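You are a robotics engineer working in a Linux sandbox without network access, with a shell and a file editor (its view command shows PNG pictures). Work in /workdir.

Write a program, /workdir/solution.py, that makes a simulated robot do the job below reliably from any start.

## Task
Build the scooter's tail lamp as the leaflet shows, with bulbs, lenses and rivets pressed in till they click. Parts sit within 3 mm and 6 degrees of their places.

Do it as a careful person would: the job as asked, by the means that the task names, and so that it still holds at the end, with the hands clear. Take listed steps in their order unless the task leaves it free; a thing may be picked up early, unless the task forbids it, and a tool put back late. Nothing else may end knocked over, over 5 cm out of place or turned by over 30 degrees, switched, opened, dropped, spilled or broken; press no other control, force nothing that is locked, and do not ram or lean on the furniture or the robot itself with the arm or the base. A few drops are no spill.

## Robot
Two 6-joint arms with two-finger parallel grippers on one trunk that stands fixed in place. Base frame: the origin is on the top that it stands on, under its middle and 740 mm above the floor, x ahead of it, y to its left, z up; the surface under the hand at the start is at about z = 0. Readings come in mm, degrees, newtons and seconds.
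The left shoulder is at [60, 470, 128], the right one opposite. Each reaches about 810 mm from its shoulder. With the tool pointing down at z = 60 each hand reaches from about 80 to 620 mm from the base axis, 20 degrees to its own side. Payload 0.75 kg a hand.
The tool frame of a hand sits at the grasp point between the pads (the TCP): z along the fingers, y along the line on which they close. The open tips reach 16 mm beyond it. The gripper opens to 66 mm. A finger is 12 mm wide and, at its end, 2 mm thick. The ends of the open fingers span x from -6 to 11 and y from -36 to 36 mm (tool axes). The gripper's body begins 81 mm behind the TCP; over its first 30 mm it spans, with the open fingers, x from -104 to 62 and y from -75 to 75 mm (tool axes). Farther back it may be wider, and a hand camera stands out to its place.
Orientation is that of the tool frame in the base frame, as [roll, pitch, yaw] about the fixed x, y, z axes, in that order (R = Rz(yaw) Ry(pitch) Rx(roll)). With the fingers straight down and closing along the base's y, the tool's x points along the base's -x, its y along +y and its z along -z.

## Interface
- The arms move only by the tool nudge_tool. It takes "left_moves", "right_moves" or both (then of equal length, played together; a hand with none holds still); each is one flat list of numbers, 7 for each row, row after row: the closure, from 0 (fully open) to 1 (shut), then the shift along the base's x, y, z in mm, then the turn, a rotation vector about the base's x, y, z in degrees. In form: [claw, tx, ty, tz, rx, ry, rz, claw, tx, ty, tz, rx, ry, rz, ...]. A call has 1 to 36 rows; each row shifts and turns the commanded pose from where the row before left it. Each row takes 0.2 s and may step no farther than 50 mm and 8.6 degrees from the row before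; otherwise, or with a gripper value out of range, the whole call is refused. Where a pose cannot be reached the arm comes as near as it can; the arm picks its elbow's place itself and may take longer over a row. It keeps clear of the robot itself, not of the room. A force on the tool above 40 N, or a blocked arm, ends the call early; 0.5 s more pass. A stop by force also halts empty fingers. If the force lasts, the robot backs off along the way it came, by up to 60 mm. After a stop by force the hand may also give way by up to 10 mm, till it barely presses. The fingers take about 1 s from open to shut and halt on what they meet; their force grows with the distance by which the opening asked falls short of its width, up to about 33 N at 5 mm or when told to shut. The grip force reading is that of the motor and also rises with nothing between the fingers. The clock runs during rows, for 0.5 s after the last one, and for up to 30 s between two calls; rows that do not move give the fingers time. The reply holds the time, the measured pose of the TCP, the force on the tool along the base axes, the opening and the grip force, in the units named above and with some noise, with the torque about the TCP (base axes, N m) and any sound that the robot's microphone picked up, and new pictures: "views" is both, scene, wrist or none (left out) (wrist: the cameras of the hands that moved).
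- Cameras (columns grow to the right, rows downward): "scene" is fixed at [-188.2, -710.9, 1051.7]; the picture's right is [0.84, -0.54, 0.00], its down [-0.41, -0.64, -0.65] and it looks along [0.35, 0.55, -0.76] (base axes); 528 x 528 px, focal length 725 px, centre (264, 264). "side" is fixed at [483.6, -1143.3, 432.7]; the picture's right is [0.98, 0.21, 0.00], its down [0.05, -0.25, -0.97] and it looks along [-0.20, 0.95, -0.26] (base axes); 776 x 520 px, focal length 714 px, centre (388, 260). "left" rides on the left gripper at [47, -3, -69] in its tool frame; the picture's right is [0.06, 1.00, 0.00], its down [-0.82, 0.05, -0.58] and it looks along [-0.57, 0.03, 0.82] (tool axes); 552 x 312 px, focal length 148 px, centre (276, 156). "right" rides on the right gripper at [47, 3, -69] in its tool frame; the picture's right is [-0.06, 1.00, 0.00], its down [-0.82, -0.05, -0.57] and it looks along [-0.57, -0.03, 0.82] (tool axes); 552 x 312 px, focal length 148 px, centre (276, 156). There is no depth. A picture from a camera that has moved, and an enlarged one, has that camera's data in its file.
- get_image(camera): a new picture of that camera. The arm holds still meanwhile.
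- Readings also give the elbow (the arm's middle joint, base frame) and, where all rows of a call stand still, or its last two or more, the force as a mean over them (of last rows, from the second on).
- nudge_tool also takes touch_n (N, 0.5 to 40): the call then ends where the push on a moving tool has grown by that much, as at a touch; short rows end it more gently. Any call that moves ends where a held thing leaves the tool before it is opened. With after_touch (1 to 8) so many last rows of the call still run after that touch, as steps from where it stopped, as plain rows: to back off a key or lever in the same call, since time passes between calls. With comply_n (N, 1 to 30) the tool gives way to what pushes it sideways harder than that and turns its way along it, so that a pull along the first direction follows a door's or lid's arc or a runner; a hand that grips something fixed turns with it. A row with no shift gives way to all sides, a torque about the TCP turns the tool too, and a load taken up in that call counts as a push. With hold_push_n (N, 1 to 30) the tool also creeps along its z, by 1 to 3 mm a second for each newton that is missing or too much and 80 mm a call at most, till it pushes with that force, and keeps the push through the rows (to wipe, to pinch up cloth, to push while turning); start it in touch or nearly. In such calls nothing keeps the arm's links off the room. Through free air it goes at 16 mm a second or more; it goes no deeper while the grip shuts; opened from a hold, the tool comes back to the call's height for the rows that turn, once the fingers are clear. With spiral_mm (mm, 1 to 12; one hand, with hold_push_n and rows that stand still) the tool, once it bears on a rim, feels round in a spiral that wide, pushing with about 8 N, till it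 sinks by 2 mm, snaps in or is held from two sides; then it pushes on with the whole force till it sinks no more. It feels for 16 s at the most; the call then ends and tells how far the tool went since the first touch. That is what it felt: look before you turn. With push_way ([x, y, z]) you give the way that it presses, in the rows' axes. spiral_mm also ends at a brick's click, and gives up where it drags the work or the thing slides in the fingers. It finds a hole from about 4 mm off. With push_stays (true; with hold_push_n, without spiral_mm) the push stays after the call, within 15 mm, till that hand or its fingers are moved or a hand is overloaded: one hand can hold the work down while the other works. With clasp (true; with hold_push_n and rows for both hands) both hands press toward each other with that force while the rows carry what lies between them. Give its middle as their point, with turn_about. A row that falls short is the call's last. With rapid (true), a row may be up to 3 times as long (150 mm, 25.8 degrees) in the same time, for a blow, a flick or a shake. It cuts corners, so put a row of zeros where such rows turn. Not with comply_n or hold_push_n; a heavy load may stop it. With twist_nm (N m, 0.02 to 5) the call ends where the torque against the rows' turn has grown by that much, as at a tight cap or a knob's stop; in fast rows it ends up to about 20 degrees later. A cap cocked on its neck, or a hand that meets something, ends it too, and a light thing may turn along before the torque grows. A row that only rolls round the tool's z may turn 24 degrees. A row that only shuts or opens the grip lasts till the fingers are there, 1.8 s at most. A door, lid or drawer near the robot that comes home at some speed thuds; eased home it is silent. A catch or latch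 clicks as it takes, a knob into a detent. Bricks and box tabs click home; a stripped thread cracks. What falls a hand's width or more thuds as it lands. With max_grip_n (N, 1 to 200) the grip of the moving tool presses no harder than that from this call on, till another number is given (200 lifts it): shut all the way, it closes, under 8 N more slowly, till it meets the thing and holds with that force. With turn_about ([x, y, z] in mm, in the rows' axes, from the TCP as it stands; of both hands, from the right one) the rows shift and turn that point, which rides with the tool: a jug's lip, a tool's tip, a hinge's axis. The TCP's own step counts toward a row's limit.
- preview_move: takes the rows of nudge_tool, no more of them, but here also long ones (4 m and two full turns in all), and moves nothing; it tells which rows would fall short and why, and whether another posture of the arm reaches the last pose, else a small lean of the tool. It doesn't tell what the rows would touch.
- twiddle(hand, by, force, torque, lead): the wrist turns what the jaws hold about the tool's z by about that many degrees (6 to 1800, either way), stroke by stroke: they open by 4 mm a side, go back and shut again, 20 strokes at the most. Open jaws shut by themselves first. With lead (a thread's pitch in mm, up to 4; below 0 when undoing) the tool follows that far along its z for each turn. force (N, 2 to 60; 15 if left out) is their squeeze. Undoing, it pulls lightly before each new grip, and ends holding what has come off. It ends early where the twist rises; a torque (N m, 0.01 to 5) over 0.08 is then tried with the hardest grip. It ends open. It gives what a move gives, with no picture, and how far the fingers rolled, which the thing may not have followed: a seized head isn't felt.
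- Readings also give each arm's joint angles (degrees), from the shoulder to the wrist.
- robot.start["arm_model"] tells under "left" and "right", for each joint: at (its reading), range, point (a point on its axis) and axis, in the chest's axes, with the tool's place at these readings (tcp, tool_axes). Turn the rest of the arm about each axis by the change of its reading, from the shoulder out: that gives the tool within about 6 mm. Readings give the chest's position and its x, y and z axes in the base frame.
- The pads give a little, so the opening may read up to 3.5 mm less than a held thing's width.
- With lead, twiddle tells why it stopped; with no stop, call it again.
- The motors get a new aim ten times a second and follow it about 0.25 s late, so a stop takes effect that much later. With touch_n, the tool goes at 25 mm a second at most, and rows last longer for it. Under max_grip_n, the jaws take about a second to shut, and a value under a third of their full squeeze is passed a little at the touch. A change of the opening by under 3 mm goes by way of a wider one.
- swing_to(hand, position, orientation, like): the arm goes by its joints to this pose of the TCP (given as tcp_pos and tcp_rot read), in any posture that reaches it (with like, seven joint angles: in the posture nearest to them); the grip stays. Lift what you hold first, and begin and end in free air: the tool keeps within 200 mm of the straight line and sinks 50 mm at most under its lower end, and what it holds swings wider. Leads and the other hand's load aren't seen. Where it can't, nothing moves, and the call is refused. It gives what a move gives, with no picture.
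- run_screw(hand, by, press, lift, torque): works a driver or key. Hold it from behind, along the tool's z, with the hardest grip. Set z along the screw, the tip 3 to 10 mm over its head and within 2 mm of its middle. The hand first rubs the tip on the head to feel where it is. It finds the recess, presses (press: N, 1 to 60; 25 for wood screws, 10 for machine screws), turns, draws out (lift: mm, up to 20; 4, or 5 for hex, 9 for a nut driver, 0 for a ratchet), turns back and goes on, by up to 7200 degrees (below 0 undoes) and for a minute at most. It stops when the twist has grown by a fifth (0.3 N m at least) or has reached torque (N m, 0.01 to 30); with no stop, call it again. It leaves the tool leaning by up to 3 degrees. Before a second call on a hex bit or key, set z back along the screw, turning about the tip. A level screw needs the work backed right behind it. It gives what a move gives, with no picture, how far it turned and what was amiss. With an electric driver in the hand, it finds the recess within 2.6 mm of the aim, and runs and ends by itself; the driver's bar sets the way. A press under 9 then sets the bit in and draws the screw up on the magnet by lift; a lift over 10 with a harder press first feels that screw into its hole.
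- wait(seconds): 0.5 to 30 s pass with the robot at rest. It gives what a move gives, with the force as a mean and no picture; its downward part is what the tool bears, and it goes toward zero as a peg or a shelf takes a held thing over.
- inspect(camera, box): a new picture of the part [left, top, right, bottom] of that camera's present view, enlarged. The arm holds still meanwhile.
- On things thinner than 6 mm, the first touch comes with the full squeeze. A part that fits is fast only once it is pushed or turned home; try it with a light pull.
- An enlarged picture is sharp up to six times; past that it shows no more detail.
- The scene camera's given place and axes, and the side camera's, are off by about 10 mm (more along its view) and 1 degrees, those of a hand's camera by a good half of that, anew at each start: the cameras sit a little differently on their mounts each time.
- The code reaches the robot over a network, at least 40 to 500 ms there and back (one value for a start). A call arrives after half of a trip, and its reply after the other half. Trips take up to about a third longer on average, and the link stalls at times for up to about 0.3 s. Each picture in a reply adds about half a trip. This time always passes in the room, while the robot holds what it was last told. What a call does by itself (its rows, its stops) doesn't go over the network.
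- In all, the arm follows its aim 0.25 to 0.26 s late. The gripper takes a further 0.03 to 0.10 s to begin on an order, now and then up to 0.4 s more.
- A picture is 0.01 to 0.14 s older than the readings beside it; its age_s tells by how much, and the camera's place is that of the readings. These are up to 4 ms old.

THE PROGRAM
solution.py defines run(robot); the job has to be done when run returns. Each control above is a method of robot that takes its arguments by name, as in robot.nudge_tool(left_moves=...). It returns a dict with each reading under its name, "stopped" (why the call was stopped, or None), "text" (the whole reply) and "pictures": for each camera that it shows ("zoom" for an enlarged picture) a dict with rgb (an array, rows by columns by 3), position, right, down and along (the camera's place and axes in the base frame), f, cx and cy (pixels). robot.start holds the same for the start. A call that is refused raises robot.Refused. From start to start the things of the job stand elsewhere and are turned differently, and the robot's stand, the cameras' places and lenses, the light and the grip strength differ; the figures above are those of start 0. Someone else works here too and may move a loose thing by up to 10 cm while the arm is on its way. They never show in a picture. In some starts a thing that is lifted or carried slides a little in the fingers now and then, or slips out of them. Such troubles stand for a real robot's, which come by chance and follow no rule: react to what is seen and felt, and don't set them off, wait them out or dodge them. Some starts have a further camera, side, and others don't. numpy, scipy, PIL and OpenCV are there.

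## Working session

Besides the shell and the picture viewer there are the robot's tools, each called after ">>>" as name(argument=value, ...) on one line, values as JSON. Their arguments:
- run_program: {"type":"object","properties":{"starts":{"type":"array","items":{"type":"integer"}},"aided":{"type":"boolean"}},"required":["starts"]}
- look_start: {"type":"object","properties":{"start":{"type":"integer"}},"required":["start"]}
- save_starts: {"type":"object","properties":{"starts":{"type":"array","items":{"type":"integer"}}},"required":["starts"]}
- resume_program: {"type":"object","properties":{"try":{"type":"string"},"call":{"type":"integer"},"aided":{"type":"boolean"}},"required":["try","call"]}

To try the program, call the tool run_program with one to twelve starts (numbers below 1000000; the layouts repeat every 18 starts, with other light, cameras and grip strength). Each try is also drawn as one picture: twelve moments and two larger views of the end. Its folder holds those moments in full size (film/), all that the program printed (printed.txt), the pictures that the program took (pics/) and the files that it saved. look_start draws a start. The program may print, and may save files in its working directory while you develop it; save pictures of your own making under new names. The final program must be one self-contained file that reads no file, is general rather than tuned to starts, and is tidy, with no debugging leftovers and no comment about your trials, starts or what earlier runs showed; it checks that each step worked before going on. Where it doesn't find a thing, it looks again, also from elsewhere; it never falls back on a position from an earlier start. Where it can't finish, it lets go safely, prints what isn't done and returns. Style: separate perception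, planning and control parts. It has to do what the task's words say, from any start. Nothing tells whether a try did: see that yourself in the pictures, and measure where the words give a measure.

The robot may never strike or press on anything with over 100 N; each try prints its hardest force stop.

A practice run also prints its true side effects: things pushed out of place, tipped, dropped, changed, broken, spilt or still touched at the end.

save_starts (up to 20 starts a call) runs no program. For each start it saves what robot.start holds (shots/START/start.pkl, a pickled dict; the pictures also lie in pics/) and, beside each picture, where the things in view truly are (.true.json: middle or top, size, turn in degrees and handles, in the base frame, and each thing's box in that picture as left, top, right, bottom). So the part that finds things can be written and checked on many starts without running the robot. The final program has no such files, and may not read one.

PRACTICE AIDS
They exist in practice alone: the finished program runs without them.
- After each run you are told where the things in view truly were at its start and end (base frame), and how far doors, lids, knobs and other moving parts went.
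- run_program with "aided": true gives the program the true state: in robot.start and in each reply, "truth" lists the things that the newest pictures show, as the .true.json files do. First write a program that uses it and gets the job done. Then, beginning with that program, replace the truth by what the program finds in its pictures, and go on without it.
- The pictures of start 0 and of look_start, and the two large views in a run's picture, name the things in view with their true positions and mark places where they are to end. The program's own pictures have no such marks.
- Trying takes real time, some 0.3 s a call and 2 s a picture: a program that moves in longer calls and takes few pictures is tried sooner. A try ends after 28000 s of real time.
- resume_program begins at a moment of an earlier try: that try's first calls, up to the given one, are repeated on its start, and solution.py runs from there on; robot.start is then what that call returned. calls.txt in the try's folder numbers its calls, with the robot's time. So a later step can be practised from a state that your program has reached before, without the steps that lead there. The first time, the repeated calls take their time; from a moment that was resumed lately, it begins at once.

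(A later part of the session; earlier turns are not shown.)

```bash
    lying, perched = 45 < tilt_of(frame) < 135, part.cloud[:, 2].min() > 20
    tilt, turn = 6 if lying or perched else 0.01, 5 if lying or kind.oblong else 0.01
    shifts = [(0, 0, 8), (6, 0, 0), (-6, 0, 0), (0, 6, 0), (0, -6, 0)]
    spread = spread_of(frame, pose(part.centre), (5, 5, 4, tilt, tilt, turn))
    fit = best_fit(shape, view, frame, spread, 5.0, [shifted(frame, shift) for shift in shifts])
    foot = carry(fit.frame, kind.shape.cloud)[:, 2].min()
    if foot < 4:
        sight = carry(fit.frame, kind.shape.centre) - view.eye
        spread = spread_of(frame, pose(part.centre), (3, 3, 0.3, tilt, tilt, turn))
        fit = fit_edges(shape, [view], shifted(fit.frame, -sight * foot / sight[2]), spread, 2.0)
    if fit.support < 0.5 or fit.shown < 0.3 or likeness(kind, [view], fit.frame) < 0.15:
        return None
    if kind.shape.plain is not kind.shape:
        fit = with_blade(kind.shape, view, fit.frame, spread)
    return fit.frame


def locate_in_hand(kind, view, held, blade_known):
    """A part's pose in the tool's frame. It may have slid along the pads or swung between them."""
    guess, pad = view.tool @ held, view.tool @ pose(Hand.PAD)
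    spread = spread_of(guess, pad, (3, 0.6, 3, 1, 6, 1))
    slides = [(x, 0, z, 0, swing, 0) for swing in (0, 14, -14) for x in (0, 5, -5) for z in (0, 5, 10, -5)]
    starts = [nudged(pad, np.array(slide, float)) @ inverse(pad) @ guess for slide in slides[1:]]
    fit = best_fit(kind.shape.plain, view, guess, spread, 3.0, starts)
    if fit.support < 0.45:
        return None
    if kind.shape.plain is not kind.shape:
        sure = blade_known and fit_edges(kind.shape, [view], fit.frame, np.vstack([spread, (0, 0, 0, 0, 0, 4)]), 1.5)
        fit = sure if sure and sure.support > 0.85 * fit.support else with_blade(kind.shape, view, fit.frame, spread)
    return inverse(view.tool) @ fit.frame


def sits_at(part, view, bodies):
    """Whether a picture shows a part in the pose in which it is taken to be."""
    shape = PartlyHidden(part.kind.shape.plain, part.frame, bodies)
    fit = fit_edges(shape, [view], part.frame, (1.5, 1.5, 1.5, 1.5, 1.5, 1.5), 2.5)
    off = difference(part.frame, fit.frame)
    return fit.support > 0.45 and norm(off[:3]) < 3 and norm(off[3:]) < 6


EOF
cat > src/g_job.py <<'EOF'
# =============================================================================
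# The job
# =============================================================================

class Setback(Exception):
    """A step has not worked and may be tried again."""


class GiveUp(Exception):
    """The job cannot be finished."""


@dataclass
class Load:
    """A part in a hand."""
    arm: Arm
    part: Part
    held: np.ndarray      # its pose in the tool's frame
    width: float

    @property
    def frame(self):
        return self.arm.tool @ self.held

    @property
    def gripped(self):
        return self.width - 5 < self.arm.width < self.width + 2.5 and self.arm.width > 1

    def tool_for(self, frame, lift=0.0):
        return shifted(frame, lift * UP) @ inverse(self.held)


class Job:
    # Distance, yaw, lean and roll of the left hand for its looks at the housing; the right one mirrors them.
    HOUSING_LOOKS = ((260, 0, 5, -12), (200, -30, 15, 0), (220, -60, 12, 0), (200, -125, 5, 12),
                     (190, -180, 10, 15), (150, -10, 28, 0), (200, 45, 0, -10), (290, 0, 5, -35),
                     (140, 0, 0, -5), (180, 0, -22, -15))
    SURVEY = np.array([(510, -260), (370, -260), (230, -260), (90, -260), (90, 0), (230, 0), (370, 0), (510, 0),
                       (90, 260), (230, 260), (370, 260), (510, 260), (510, 80)], float)

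    def __init__(self, robot):
        self.robot = robot
        self.arms = [Arm(robot, side) for side in ("left", "right")]
        self.cameras = {arm: HandCamera(robot, arm) for arm in self.arms}
        self.bench = None
        self.working = None       # the arm that is out over the bench
        self.load = None
        self.last_seen = {}       # for a kind of part that has gone missing
        self.decoys = []          # sightings that a close look did not bear out
        self.unclicked = []

    def run(self):
        self.calibrate()
        self.survey()
        for _ in range(3):
            for kind in ORDER:
                self.fit_all(kind)
            if self.check_lamp():
                break

    def undone(self):
        """What is left of the job, in words."""
        left = [f"{kind.name} not fitted" for kind in ORDER
                for _ in (self.bench.free_places(kind) if self.bench else kind.places)]
        return left + [f"{part.kind.name} in place, but no click heard" for part in self.unclicked]

    # ---- moving about -------------------------------------------------------

    @staticmethod
    def parking(arm):
        return pose((280, 430 * arm.sign, 230), hand_rotation(0))

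    def travel(self, arm, goal, opening=None):
        """Take a hand to a pose, over whatever is in the way, with the other arm parked."""
        if self.working is not arm:
            self.park()
        self.working = arm
        if opening:
            arm.ask_opening(opening)
        points, load = HAND.points(max(arm.width, opening or 0)), self.load
        if load:
            points = np.vstack([points, carry(load.held, load.part.kind.shape.bulk)])
        first, second, goal = plan_route(self.bench, arm, goal, points, load and load.part)
        arm.move(first, first, second, second, goal, step=25.0 if load else 40.0)

    def park(self):
        if self.working:
            self.travel(self.working, self.parking(self.working), Arm.OPENING)
            self.working = None

    def rise(self, arm, height=CLEAR_HEIGHT):
        """Go straight up, gently at first."""
        points = HAND.points(arm.width)
        if self.load:
            points = np.vstack([points, carry(self.load.held, self.load.part.kind.shape.cloud)])
        start = arm.tool
        lift = max(5.0, raised(start, points, height)[2, 3] - start[2, 3])
        lifts = [step for step in (1.5, 4, 8, 14, 22, 32, 44, 58) if step < lift - 2] + [lift]
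        arm.follow([arm.links.solve(shifted(start, step * UP)) for step in lifts])

    # ---- looking ------------------------------------------------------------

    def calibrate(self):
        """Look at the housing from many sides, to learn its pose and each arm's errors."""
        calibration = Calibration(list(self.cameras.values()))
        for arm in self.arms:
            arm.renew_command()
            arm.move(self.parking(arm))
        for arm, camera in self.cameras.items():
            spots = sorted(self.SURVEY + (40, 0), key=lambda spot: norm(spot - self.SURVEY.mean(0)))
            if calibration.housing is not None:
                spots.insert(0, calibration.housing[:2, 3])
            if not any(self.sight_housing(calibration, camera, spot, self.HOUSING_LOOKS[0]) for spot in spots):
                raise GiveUp("the housing is nowhere to be seen")
            for look in self.HOUSING_LOOKS[1:]:
                self.sight_housing(calibration, camera, calibration.housing[:2, 3], look)
            arm.move(self.parking(arm))
            if calibration.count(camera) < 5:
                raise GiveUp("the housing cannot be seen well enough")
        self.bench = Bench(calibration.housing, self.arms)

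    def sight_housing(self, calibration, camera, spot, look):
        arm, (distance, yaw, lean, roll) = camera.arm, look
        tool = camera.watching(np.r_[spot, Housing.RIM], distance, hand_rotation(yaw * arm.sign, lean, roll * arm.sign))
        if arm.links.margin(tool) < 0:
            return False
        camera.note_given_place(arm.move(tool, views="wrist"))
        if calibration.count(camera):
            view = camera.look(carry(calibration.housing, HOUSING.corners), 25 if calibration.count(camera) < 2 else 6)
        else:
            view = camera.look_wide(1.5)
        fit = find_housing(view, calibration.housing)
        if fit.support > 0.7:
            calibration.add(camera, view, fit)
        return fit.support > 0.7

    def look_down(self, spots, yaw=0.0):
        """Pictures of these spots of the bench, each by the arm that has the better view."""
        views = []
        for spot in spots:
            plans = [(*plan_view(self.bench, camera, spot, yaw=yaw), arm) for arm, camera in self.cameras.items()]
            tool, _, arm = min(plans, key=lambda plan: plan[1] + 8 * (plan[2] is not self.working))
            if tool is not None:
                self.travel(arm, tool, Arm.OPENING)
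                views.append(self.cameras[arm].look_wide(2.5))
        return views

    def survey(self):
        views = self.look_down(self.SURVEY)
        self.bench.leaflets = find_leaflets(views)
        self.bench.parts += find_parts(views, self.bench.bodies(), self.bench.missing(), (0,))

    def search(self, kind):
        """Look for a part, first round where it was last seen, then farther afield, then from other angles."""
        rounds = [(self.SURVEY, 0), (self.SURVEY + (-60, 110), 25), (self.SURVEY + (60, -110), -25)]
        if kind in self.last_seen:
            spot = self.last_seen[kind][:2]
            rounds.insert(0, (spot + [(-60, 0), (60, 0)], 0))
            rounds.insert(1, (spot + [(-150, -90), (150, -90), (150, 90), (-150, 90)], 0))
        for spots, yaw in rounds:
            views = self.look_down(spots, yaw)
            self.bench.parts = [part for part in self.bench.parts
                                if part.place is not None or not has_gone(part, views, self.bench.bodies(part))]
            decoys = [body for part in self.decoys for body in part.bodies
                      if sum(norm(part.centre - other.centre) < 15 for other in self.decoys) > 1]
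            for tip in (0, 90, 180):
                wanted = [other for other in self.bench.missing() if tip == 0 or other is kind]
                self.bench.parts += find_parts(views, self.bench.bodies() + decoys, wanted, (tip,))
                if self.bench.loose(kind):
                    return
        raise GiveUp(f"a {kind.name} is nowhere to be seen")

    def lose(self, part):
        self.bench.parts.remove(part)
        self.last_seen[part.kind] = part.centre

    def look_in_hand(self, blade_known=True):
        load = self.load
        view = self.cameras[load.arm].look(carry(load.frame, load.part.kind.shape.cloud), 7)
        held = locate_in_hand(load.part.kind, view, load.held, blade_known)
        if held is not None:
            load.held = held
        elif not load.gripped:
            raise Setback(f"the {load.part.kind.name} is no longer in the hand")

    def check_seated(self, arm, parts):
        """Look whether parts sit where they should; those that do not count as loose again."""
        view = self.cameras[arm].look(np.vstack([part.cloud for part in parts]), 8)
        for part in parts:
            if not sits_at(part, view, self.bench.bodies(part)):
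                part.place = None
        return all(part.place is not None for part in parts)

    def check_lamp(self):
        """A last look at the parts that show from outside."""
        arm = self.working or self.arms[0]
        self.travel(arm, plan_view(self.bench, self.cameras[arm], self.bench.housing[:2, 3], 290.0)[0], Arm.OPENING)
        return self.check_seated(arm, [part for part in self.bench.parts if part.kind in ORDER[-4:]])

    # ---- fitting parts ------------------------------------------------------

    def fit_all(self, kind):
        for _ in range(len(kind.places) + 10):
            if not self.bench.free_places(kind):
                return
            try:
                self.recover()
                self.fit_one(kind)
            except (Setback, Stopped) as trouble:
                print(f"{kind.name}: {trouble}")
        if self.bench.free_places(kind):
            raise GiveUp(f"a {kind.name} will not go in")

    def fit_one(self, kind):
        if not self.bench.loose(kind):
            self.search(kind)
        part, place = choose_part(self.bench, self.arms, kind)
        grasp, direct = self.approach(part, self.bench.seat(kind, place))
        lying = tilt_of(part.frame) > 45
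        self.take(part, grasp)
        self.rise(grasp.arm, max(CLEAR_HEIGHT, part.cloud[:, 2].min() + kind.shape.size[2]))
        if lying:
            self.look_in_hand(blade_known=False)
        if not direct:
            self.put_down(grasp.goal)
            return
        others = [other for other in self.bench.free_places(kind) if other != place]
        for place in [place] + others + [place]:
            clicked = self.insert(self.bench.seat(kind, place))
            if clicked or not kind.clicks:
                break
        self.let_go()
        part.frame, part.place = self.bench.seat(kind, place), place
        if not self.check_seated(grasp.arm, [part]):
            raise Setback("it does not sit as it should")
        if kind.clicks and not clicked:
            self.unclicked.append(part)

    def approach(self, part, seat):
        """Hover over a part and see just where it is. Gives a grasp, and whether that leads straight to the seat."""
        seen_from = None
        for _ in range(4):
            direct = plan_grasp(self.bench, self.arms, part, seat)
            grasp = direct or plan_shift(self.bench, self.arms, part, seat)
            if not grasp:
                self.lose(part)
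                raise Setback("there is no way to take it")
            top = max(CLEAR_HEIGHT, part.cloud[:, 2].max() + 18)
            hover = raised(part.frame @ grasp.hold, HAND.points(grasp.opening), top)
            if seen_from is not None and self.working is grasp.arm:
                step = difference(seen_from, hover)
                if norm(step[:3]) < 25 and norm(step[3:]) < 35:
                    break
            self.travel(grasp.arm, hover, max(grasp.opening, 45))
            view = self.cameras[grasp.arm].look(part.cloud, 11)
            frame, seen_from = locate(part, view, self.bench.bodies(part)), view.tool
            if frame is None:
                self.lose(part)
                self.decoys.append(part)
                raise Setback("it is not where it was")
            part.frame = frame
        return grasp, direct is not None

    def take(self, part, grasp):
        arm, tool = grasp.arm, part.frame @ grasp.hold
        above = raised(tool, HAND.points(grasp.opening), max(CLEAR_HEIGHT, part.cloud[:, 2].max() + 8))
        arm.ask_opening(grasp.opening)
        arm.move(above, above, above, tool, step=10.0)
        part.tried.append(tool)
        if not arm.settle(tool, Hand.PAD):
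            raise Setback("the fingers do not get down beside it")
        arm.set_opening(0)
        held = inverse(arm.tool) @ part.frame
        middle = carry(held, carry(grasp.hold, Hand.PAD))
        self.load = Load(arm, part, shifted(held, (0, -middle[1], 0)), grasp.width)
        if not self.load.gripped:
            raise Setback("the fingers have not closed on it")
        part.tried.pop()

    def insert(self, seat):
        """Bring the held part over its seat and press it home. Tells whether it clicked."""
        load = self.load
        arm, kind = load.arm, load.part.kind
        depth = kind.mouth - kind.seat
        under = [other.cloud[:, 2].max() for other in self.bench.parts if other.place is not None
                 and norm((other.frame - seat)[:2, 3]) < kind.shape.size[0] / 2 + 20]
        hover = max([CLEAR_HEIGHT] + [top + 8 for top in under]) - kind.seat

        def height():
            return (load.frame - seat)[2, 3]

        def aim():
            goal = plan_put(self.bench, arm, load.part, load.held, seat, load.width, True)
            if goal is None:
                raise Setback("it lies badly in the hand")
            return goal

        for miss in ((0, 0), (0, 0), (1.2, 0), (-1.2, 0), (0, 1.2), (0, -1.2)):
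            self.travel(arm, load.tool_for(aim(), hover))
            self.look_in_hand()
            goal = shifted(aim(), (*miss, 0))
            if norm(difference(arm.tool, load.tool_for(goal, hover))[3:]) > 8:
                self.travel(arm, load.tool_for(goal, hover))
            arm.move(load.tool_for(goal, hover - 3), load.tool_for(goal, depth + 2.5), step=8.0)
            arm.settle(load.tool_for(goal, depth + 2.5), load.held[:3, 3])
            arm.sounds.clear()
            arm.move(load.tool_for(goal, depth - 5), step=1.5)
            if height() < depth - 2.5:
                arm.move(load.tool_for(goal), step=3.0)
                if height() < 4 and self.press_home(goal) and height() < 2.5:
                    return arm.clicked
            self.rise(arm, kind.seat + hover)
        raise Setback("it does not find its seat")

    def press_home(self, goal):
        """Press the held part down, harder till it clicks, and ease off again."""
        load = self.load
        arm, foot = load.arm, load.held[:3, 3]
        for force in (5.0, 10.0, 15.0) if load.part.kind.clicks else (2.0,):
            arm.press(load.tool_for(goal, min(0.0, (load.frame - goal)[2, 3] - 1)), foot, force / 2, force, force, force)
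            if arm.clicked:
                break
        arm.press(arm.tool, foot, force / 2, 0.0, 0.0)
        return load.gripped

    def put_down(self, spot):
        """Stand or lay the held part on the bench."""
        load = self.load
        self.travel(load.arm, load.tool_for(spot, 25))
        self.look_in_hand()
        load.arm.move(load.tool_for(spot, 20), load.tool_for(spot, 4), step=6.0)
        load.arm.move(load.tool_for(spot, -2), step=1.0)
        load.arm.press(load.arm.tool, Hand.PAD, 0.0, 0.0)
        load.part.frame = spot
        self.let_go()

    def let_go(self):
        load, self.load = self.load, None
        top = carry(load.frame, load.part.kind.shape.cloud)[:, 2].max()
        load.arm.set_opening(load.width + 6)
        self.rise(load.arm, max(CLEAR_HEIGHT, top + 18))

    def recover(self):
        """After a setback: get the hand empty and clear, and its command known."""
        arm, load = self.working, self.load
        if not arm:
            return
        if load and not load.gripped:
            load.part.frame = load.frame
            self.lose(load.part)
            self.let_go()
        if carry(arm.tool, HAND.points(arm.width))[:, 2].min() < CLEAR_HEIGHT - 5 or not arm.command_known:
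            self.rise(arm, 90.0)
        if not arm.command_known:
            arm.renew_command()
        if self.load:
            tip = 0 if tilt_of(load.frame) < 45 else 90
            spots = (plan_put(self.bench, arm, load.part, load.held, spot, load.width, False)
                     for spot in free_spots(self.bench, load.part, tip))
            spot = next((spot for spot in spots if spot is not None), None)
            if spot is None:
                raise GiveUp(f"there is no room to put the {load.part.kind.name} down")
            self.put_down(spot)


def run(robot):
    job = Job(robot)
    try:
        job.run()
    except (GiveUp, Stopped, robot.Refused) as reason:
        print(f"Cannot finish: {reason}")
    try:
        job.recover()
        job.park()
    except (GiveUp, Setback, Stopped, robot.Refused) as reason:
        print(f"Cannot clear the hands: {reason}")
    undone = job.undone()
    print("Not done: " + "; ".join(undone) if undone else "The tail lamp is built.")
EOF
cat > /tmp/p.py <<'EOF'
from ed import *
rep("import copy\n","import copy\nimport itertools\nimport re\n")
rep('''    clicks: bool = True
''','''    places: tuple         # where along the housing parts of this kind go
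    clicks: bool = True
''')
rep("period=180, tips_at=11.0, seat=34.3, mouth=Housing.SOCKET_TOP,","period=180, tips_at=11.0, seat=34.3, mouth=Housing.SOCKET_TOP, places=MIDDLE,")
rep("period=0, tips_at=11.0, seat=34.3, mouth=Housing.SOCKET_TOP,","period=0, tips_at=11.0, seat=34.3, mouth=Housing.SOCKET_TOP, places=ENDS,")
rep('''(-0.6, 0.4)),
                  period=180, tips_at=19.5, seat=35.8, mouth=Housing.SOCKET_TOP''','''(-0.6, 0.4)),
                  period=180, tips_at=20.0, seat=35.8, mouth=Housing.SOCKET_TOP,
                  places=(Housing.STOP_AT, -Housing.STOP_AT)''')
rep('''period=180, tips_at=19.5, seat=35.8, mouth=Housing.SOCKET_TOP''','''period=180, tips_at=20.0, seat=35.8, mouth=Housing.SOCKET_TOP, places=ENDS''')
rep("period=180, tips_at=17.0, seat=33.9, mouth=Housing.RIM","period=180, tips_at=17.0, seat=33.9, mouth=Housing.RIM, places=MIDDLE")
rep("period=0, tips_at=17.0, seat=33.9, mouth=Housing.RIM","period=0, tips_at=17.0, seat=33.9, mouth=Housing.RIM, places=ENDS")
rep("mouth=71.0,","mouth=71.0, places=MIDDLE,")
rep("mouth=Housing.DECK)\n","mouth=Housing.DECK, places=(Housing.RIVET_AT, -Housing.RIVET_AT))\nORDER = (LONG_REFLECTOR, ROUND_REFLECTOR, CLEAR_BULB, ORANGE_BULB, ORANGE_LENS, RED_LENS, SURROUND, RIVET)\n")
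rep("CHROME = (","MIDDLE, ENDS = (0.0,), (Housing.INDICATOR_AT, -Housing.INDICATOR_AT)\nCHROME = (")
rep('''        self.plain = self  ''','''        length, width, _ = np.ptp(solids[0].cloud, axis=0)
        sole = [(x, y, 0) for x in np.arange(width - length, length - width, 24) / 2 for y in (-width / 2, 0, width / 2)]
        self.bulk = np.vstack([self.cloud[::3], *sole])     # points for checking its room
        self.plain = self  ''')
rep('''self.sounds += [reply["heard"]] if "heard" in reply else []''','''self.sounds += re.findall("snap|click|pop", str(reply.get("heard")))''')
rep('''    def _give(self''','''    @property
    def clicked(self):
        """Whether the latest sound was that of a part going home, not of one coming loose."""
        return bool(self.sounds) and self.sounds[-1] != "pop"

    def _give(self''')
between("    def settle(self","    def press(self",'''    def settle(self, goal, point):
        """Correct till a point that rides with the tool is near where the goal has it. Tells whether it is."""
        for gain in (0.0, 0.5, 0.8, None):
            miss = carry(goal, point) - carry(self.tool, point)
            if norm(miss * (1, 1, 0.7)) < 1.3 or gain is None or miss[2] < -5:
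                return norm(miss) < 3
            self.move(shifted(goal, gain * miss), step=1.0)

    def ask_opening(self, opening):
        """The fingers go to this opening during the next move; 0 shuts them."""
        self.claw = float(np.clip((self.OPENING - opening) / 66.7, 0, 1)) if opening else 1.0

    def set_opening(self, opening):
        self.ask_opening(opening)
        self._play([self.links.solve(self.command)] * 3)

''')
rep('''    SIGHT = rot((0, -9, 0))[:, 2]     # the middle of the field that the fingers leave free, in tool axes

''','')
between("    def watching(self","class Calibration",'''    def watching(self, target, distance, rotation, ahead=9.0):
        """The tool pose in which the camera sees a target so many degrees ahead of the fingers' direction."""
        sight = rot((0, -ahead, 0))[:, 2]
        return pose(target - rotation @ (sight * distance + self.mount[:3, 3]), rotation)


''')
rep('''    def look_at_box(self''','''    def look_wide(self, zoom):
        """The middle of the field that the fingers leave free."""
        height, width = self.whole["rgb"].shape[:2]
        return self.look_at_box((width / 2 * (1 - 1 / zoom), 0, width / 2 * (1 + 1 / zoom), height / zoom))

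    def look_at_box(self''')
rep("view = View(picture, tool @ self.mount)","view = View(picture, tool @ self.mount, np.median(self.greys, 0) if self.greys else 0.0)")
rep('''        self.pairs = []
''','''        self.pairs = []
        self.greys = []     # the housing's colour, as this camera shows it
''')
rep('''        if self.values is None:''','''        deck = view.project(carry(fit.frame, HOUSING.grey))
        if view.shows(deck).any():
            camera.greys.append(np.median(np.log(sample(view.smooth, deck[None])[0][view.shows(deck)] + 20), 0))
        if self.values is None:''')
rep('''def find_housing(view):
    """Look for four bright sockets in a row and fit the housing to them."""
''','''def find_housing(view, expected=None):
    """Fit the housing where it is expected, or else to four bright sockets in a row."""
    if expected is not None:
        fit = fit_edges(HOUSING, [view], expected, (10, 10, 20, 6, 6, 6), 4.0)
        if fit.support > 0.93:
            return fit
''')
between("def find_leaflets","class PartlyHidden",'''def has_gone(part, views, others):
    """Whether pictures that show a part's place show it empty."""
    views = [view.without(others) for view in views]
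    seeing = [view for view in views if view.shows(view.project(part.cloud)).mean() > 0.9]
    fit = fit_edges(part.kind.shape.plain, seeing, part.frame, (3, 3, 2, 1, 1, 3), 4.0)
    return bool(seeing) and likeness(part.kind, seeing, fit.frame) < 0.25


def find_leaflets(views):
    """The sheets of paper that lean at the far side of the bench, as bodies."""
    paper, lean = ((-0.02, 0.1), (-0.03, 0.16), (-0.4, 0.8)), 27.0
    low, high = np.array([350, -620]), np.array([760, 620])
    sheets = np.zeros(high - low, np.uint8)
    for view in views:
        logs, valid = view.plan(low, high, 0.0)
        sheets |= valid & has_colour(logs, paper)
    sheets = cv2.morphologyEx(sheets, cv2.MORPH_CLOSE, np.ones((7, 7)))
    sheets = cv2.morphologyEx(sheets, cv2.MORPH_OPEN, np.ones((5, 45)))
    bodies = []
    for contour in cv2.findContours(sheets, cv2.RETR_EXTERNAL, cv2.CHAIN_APPROX_SIMPLE)[0]:
        corners = cv2.approxPolyDP(cv2.convexHull(contour), 4, True)[:, 0, ::-1] + low
        sides = [(a, b) for a, b in zip(corners, np.roll(corners, -1, 0)) if (b - a)[1] > 2 * abs(b - a)[0]]
        if cv2.contourArea(contour) < 1200 or not sides:
            continue
        a, b = max(sides, key=lambda side: norm(side[1] - side[0]))
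        half = norm(b - a) / 2
        frame = (flat_pose(*(a + b) / 2, 0, np.degrees(np.arctan2(a[0] - b[0], b[1] - a[1])))
                 @ pose((-3, 0, 0), rot((0, lean, 0))))
        face = carry(frame, [[(0, y, z) for y in np.linspace(-half, half, 30)] for z in range(5, 120, 5)])
        seen = [has_colour(sample(view.logs, view.project(face)), paper)[view.shows(view.project(face))]
                for view in views]
        if np.concatenate(seen).mean() > 0.4:
            bodies.append((frame, prism(1, 0, 305, (29, half + 2), (30, 0))))
    return bodies


''')
EOF
./py /tmp/p.py
cat > dev/trace.py <<'EOF'
def f1(v): return ' '.join(f'{x:.1f}' for x in np.atleast_1d(v))
def f0(v): return ' '.join(f'{x:.0f}' for x in np.atleast_1d(v))
_G={}
def _log(*s): _G['r'].note('log',s=' '.join(str(x) for x in s))
def _after(owner,name,fn,before=None):
    get,put=(owner.__getitem__,owner.__setitem__) if isinstance(owner,dict) else (lambda n:getattr(owner,n),lambda n,v:setattr(owner,n,v))
    old=get(name)
    def new(*a,**k):
        if before: before(*a,**k)
        r=old(*a,**k)
        if fn: fn(r,*a,**k)
        return r
    put(name,new)
def _state(j):
    P=lambda p:(p.kind.name,p.frame,p.place)
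    return dict(arms=[(a.offsets,a.command,a.command_known,a.claw) for a in j.arms],cams=[(c.mount,c.given_mount,c.given_shift,c.greys) for c in j.cameras.values()],housing=j.bench.housing,
      parts=[P(p) for p in j.bench.parts],leaf=[(f,s.half[1]) for f,s in j.bench.leaflets],working=j.working and j.working.side)
_g=globals()
_after(_g,'fit_edges',lambda r,*a,**k:_G.__setitem__('sup',_G.get('sup',[])+[r.support]))
def _sup(): s=_G.pop('sup',[0]); return f'sup {s[0]:.2f}/{max(s):.2f}/{s[-1]:.2f}#{len(s)}'
_clr=lambda *a,**k:_G.pop('sup',0)
_after(HandCamera,'look_at_box',lambda v,c,b:_G['r'].note('view',what=c.arm.side,camera=v.camera,tool=v.tool,w=c.arm.width,grey=np.median(c.greys,0) if c.greys else 0.))
_after(Job,'calibrate',lambda r,j:_log('housing',f1(j.bench.housing[:3,3]),f1(yaw_of(j.bench.housing)),[len(c.greys) for c in j.cameras.values()]))
_after(_g,'find_parts',lambda r,v,k,w,t:_log('find',len(v),'views tip',t,'want',len(w),'got',len(r),[(p.kind.name,f0(p.centre)) for p in r] if len(w)<13 else ''))
def _loc(r,p,v,b):
    _G['r'].note('fit',what='locate',kind=p.kind.name,guess=p.frame,frame=r); _log('locate',None if r is None else f1(difference(p.frame,r))+f' z {r[2,3]:.1f} like {likeness(p.kind,[v],r):.2f}',_sup())
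_after(_g,'locate',_loc,_clr)
def _inh(r,k,v,h,b):
    _G['r'].note('fit',what='hand',kind=k.name,guess=v.tool@h,frame=None if r is None else v.tool@r); _log('inhand',None if r is None else f1(difference(pose(Hand.PAD),r@inverse(h)@pose(Hand.PAD))),_sup())
_after(_g,'locate_in_hand',_inh,_clr)
_after(_g,'sits_at',lambda r,p,v,b:(_G['r'].note('fit',what='sits',kind=p.kind.name,guess=p.frame,frame=p.frame),_log('sits' if r else 'NOTSITS',p.kind.name,_sup())),_clr)
_after(Job,'fit_one',None,lambda j,k:(_G['r'].note('state',**_state(j)),_log('==',k.name)))
_after(Job,'take',lambda r,j,p,g:_log('took',g.arm.side,f0(p.centre),'lean',f0(180-tilt_of(g.hold)),'cost',f1(g.cost),'w',g.arm.width))
def _ph(r,j,goal):
    l=j.load; e=(l.frame-goal)[:3,3]; T=l.arm.tool; y=T[:3,1]; _log('pressed',l.part.kind.name,'err',f1([e@np.cross(UP,y),e@y,e[2]]),'u',f0(carry(inverse(j.bench.housing),goal[:3,3])[0]),'uv',f1((e@j.bench.housing[:3,:3])[:2]),l.arm.side,l.arm.sounds)
_after(Job,'press_home',_ph)
_after(Job,'put_down',None,lambda j,s:_log('PUTDOWN',f0(s[:3,3]),f0(tilt_of(s))))
_print=print
def print(*a): _log('PRINT',*a); _print(*a)
_run=run
def run(robot):
    _G['r']=Rec(robot); t=_tm.process_time(); _run(_G['r']); _log('cpu',round(_tm.process_time()-t))
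EOF
cat > build <<'EOF'
#!/bin/bash
cd /workdir
if [ "$1" = final ]; then cat src/[a-g]_*.py > solution.py; else cat src/[a-g]_*.py dev/rec.py dev/trace.py "$@" > solution.py; fi
EOF
chmod +x build; ./build
cat > dev/dry.py <<'EOF'
"""offline logic run: perception replaced by truth"""
from fake import *
from tr import truth
import os
KN=kinds()
def dry(n,mod=None):
    F=Fake(n); T=truth(n); hy=10 if n in(4,5) else -40
    S.Arm._give=lambda s,m:(np.zeros(6),np.zeros(6)); S.Arm.STIFFNESS=np.full(6,1e9)
    def cal(j):
        for a in j.arms: a.renew_command(); a.move(j.parking(a))
        j.bench=S.Bench(S.flat_pose(263.4,hy,0,90),j.arms); F.job=j
    def survey(j):
        j.look_down(j.SURVEY); j.bench.parts=[S.Part(KN[t['name']],S.flat_pose(*t['centre'][:2],t['foot_top_z'][0],t['yaw'])) for t in T if t['name'] in KN]
        s=j.bench.loose(S.SURROUND)[0]; x={1:546,4:536,9:514,10:523,11:544,12:544,14:554,15:544,7:516,17:535,0:545}.get(n,s.cloud[:,0].max()+18)
        j.bench.leaflets=[(S.flat_pose(x-3,-40-57*(n==15)+40*(n==11))@S.pose(rotation=S.rot((0,27,0))),S.prism(1,0,305,(29,214),(30,0)))]
        if mod: mod(j)
    S.Job.calibrate=cal; S.Job.survey=survey; S.locate=lambda p,*a:p.frame; S.locate_in_hand=lambda k,v,h,b:h; S.sits_at=lambda *a:True
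    S.Load.gripped=True; S.Arm.clicked=True
    os.chdir('/tmp'); S.run(F); os.chdir('/workdir')
    out=[]
    with open('/tmp/log.pkl','rb') as h:
        while True:
            try: e=pickle.load(h)
            except Exception: break
            if e.get('tag')=='log': out.append(e['kw']['s'])
    return out
if __name__=='__main__':
  for n in map(int,sys.argv[1:]):
    o=dry(n); print(n,[(s.split()[1][0]+s.split()[6]+':'+s.split()[8]) if s.startswith('took') else s for s in o if s.startswith(('took','PUT','cpu'))])
EOF
sed -i 's/q\[.pictures.\]={c:{k:(v if k/q["pictures"]={} if _os.environ.get("DRY") else {c:{k:(v if k/' dev/rec.py; time DRY=1 ./py dev/dry.py 0 1 4
```

```text
The tail lamp is built.
0 ['l10:9.0', 'l10:4.7', 'r0:5.2', 'r10:8.2', 'r10:8.7', 'l10:7.9', 'r10:8.5', 'l10:2.6', 'l20:4.4', 'l10:8.4', 'r10:7.6', 'r10:7.3', 'r10:9.0', 'cpu 27']
rivet: there is no way to take it
Cannot finish: a rivet is nowhere to be seen
Not done: rivet not fitted
1 ['r10:4.9', 'l10:4.7', 'r10:4.7', 'r10:8.0', 'r10:8.1', 'r10:7.9', 'r0:8.4', 'l0:3.1', 'r20:3.9', 'r10:5.7', 'l20:10.8', 'r10:7.4', 'cpu 180']
The tail lamp is built.
4 ['r0:5.5', 'l10:4.7', 'r10:4.9', 'r10:7.8', 'r10:8.1', 'r0:8.4', 'r10:8.8', 'r10:3.3', 'l20:12.7', 'l10:3.5', 'l10:8.0', 'r10:7.3', 'l10:7.3', 'cpu 43']
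real	4m9.436s
user	3m53.039s
sys	0m17.303s
```

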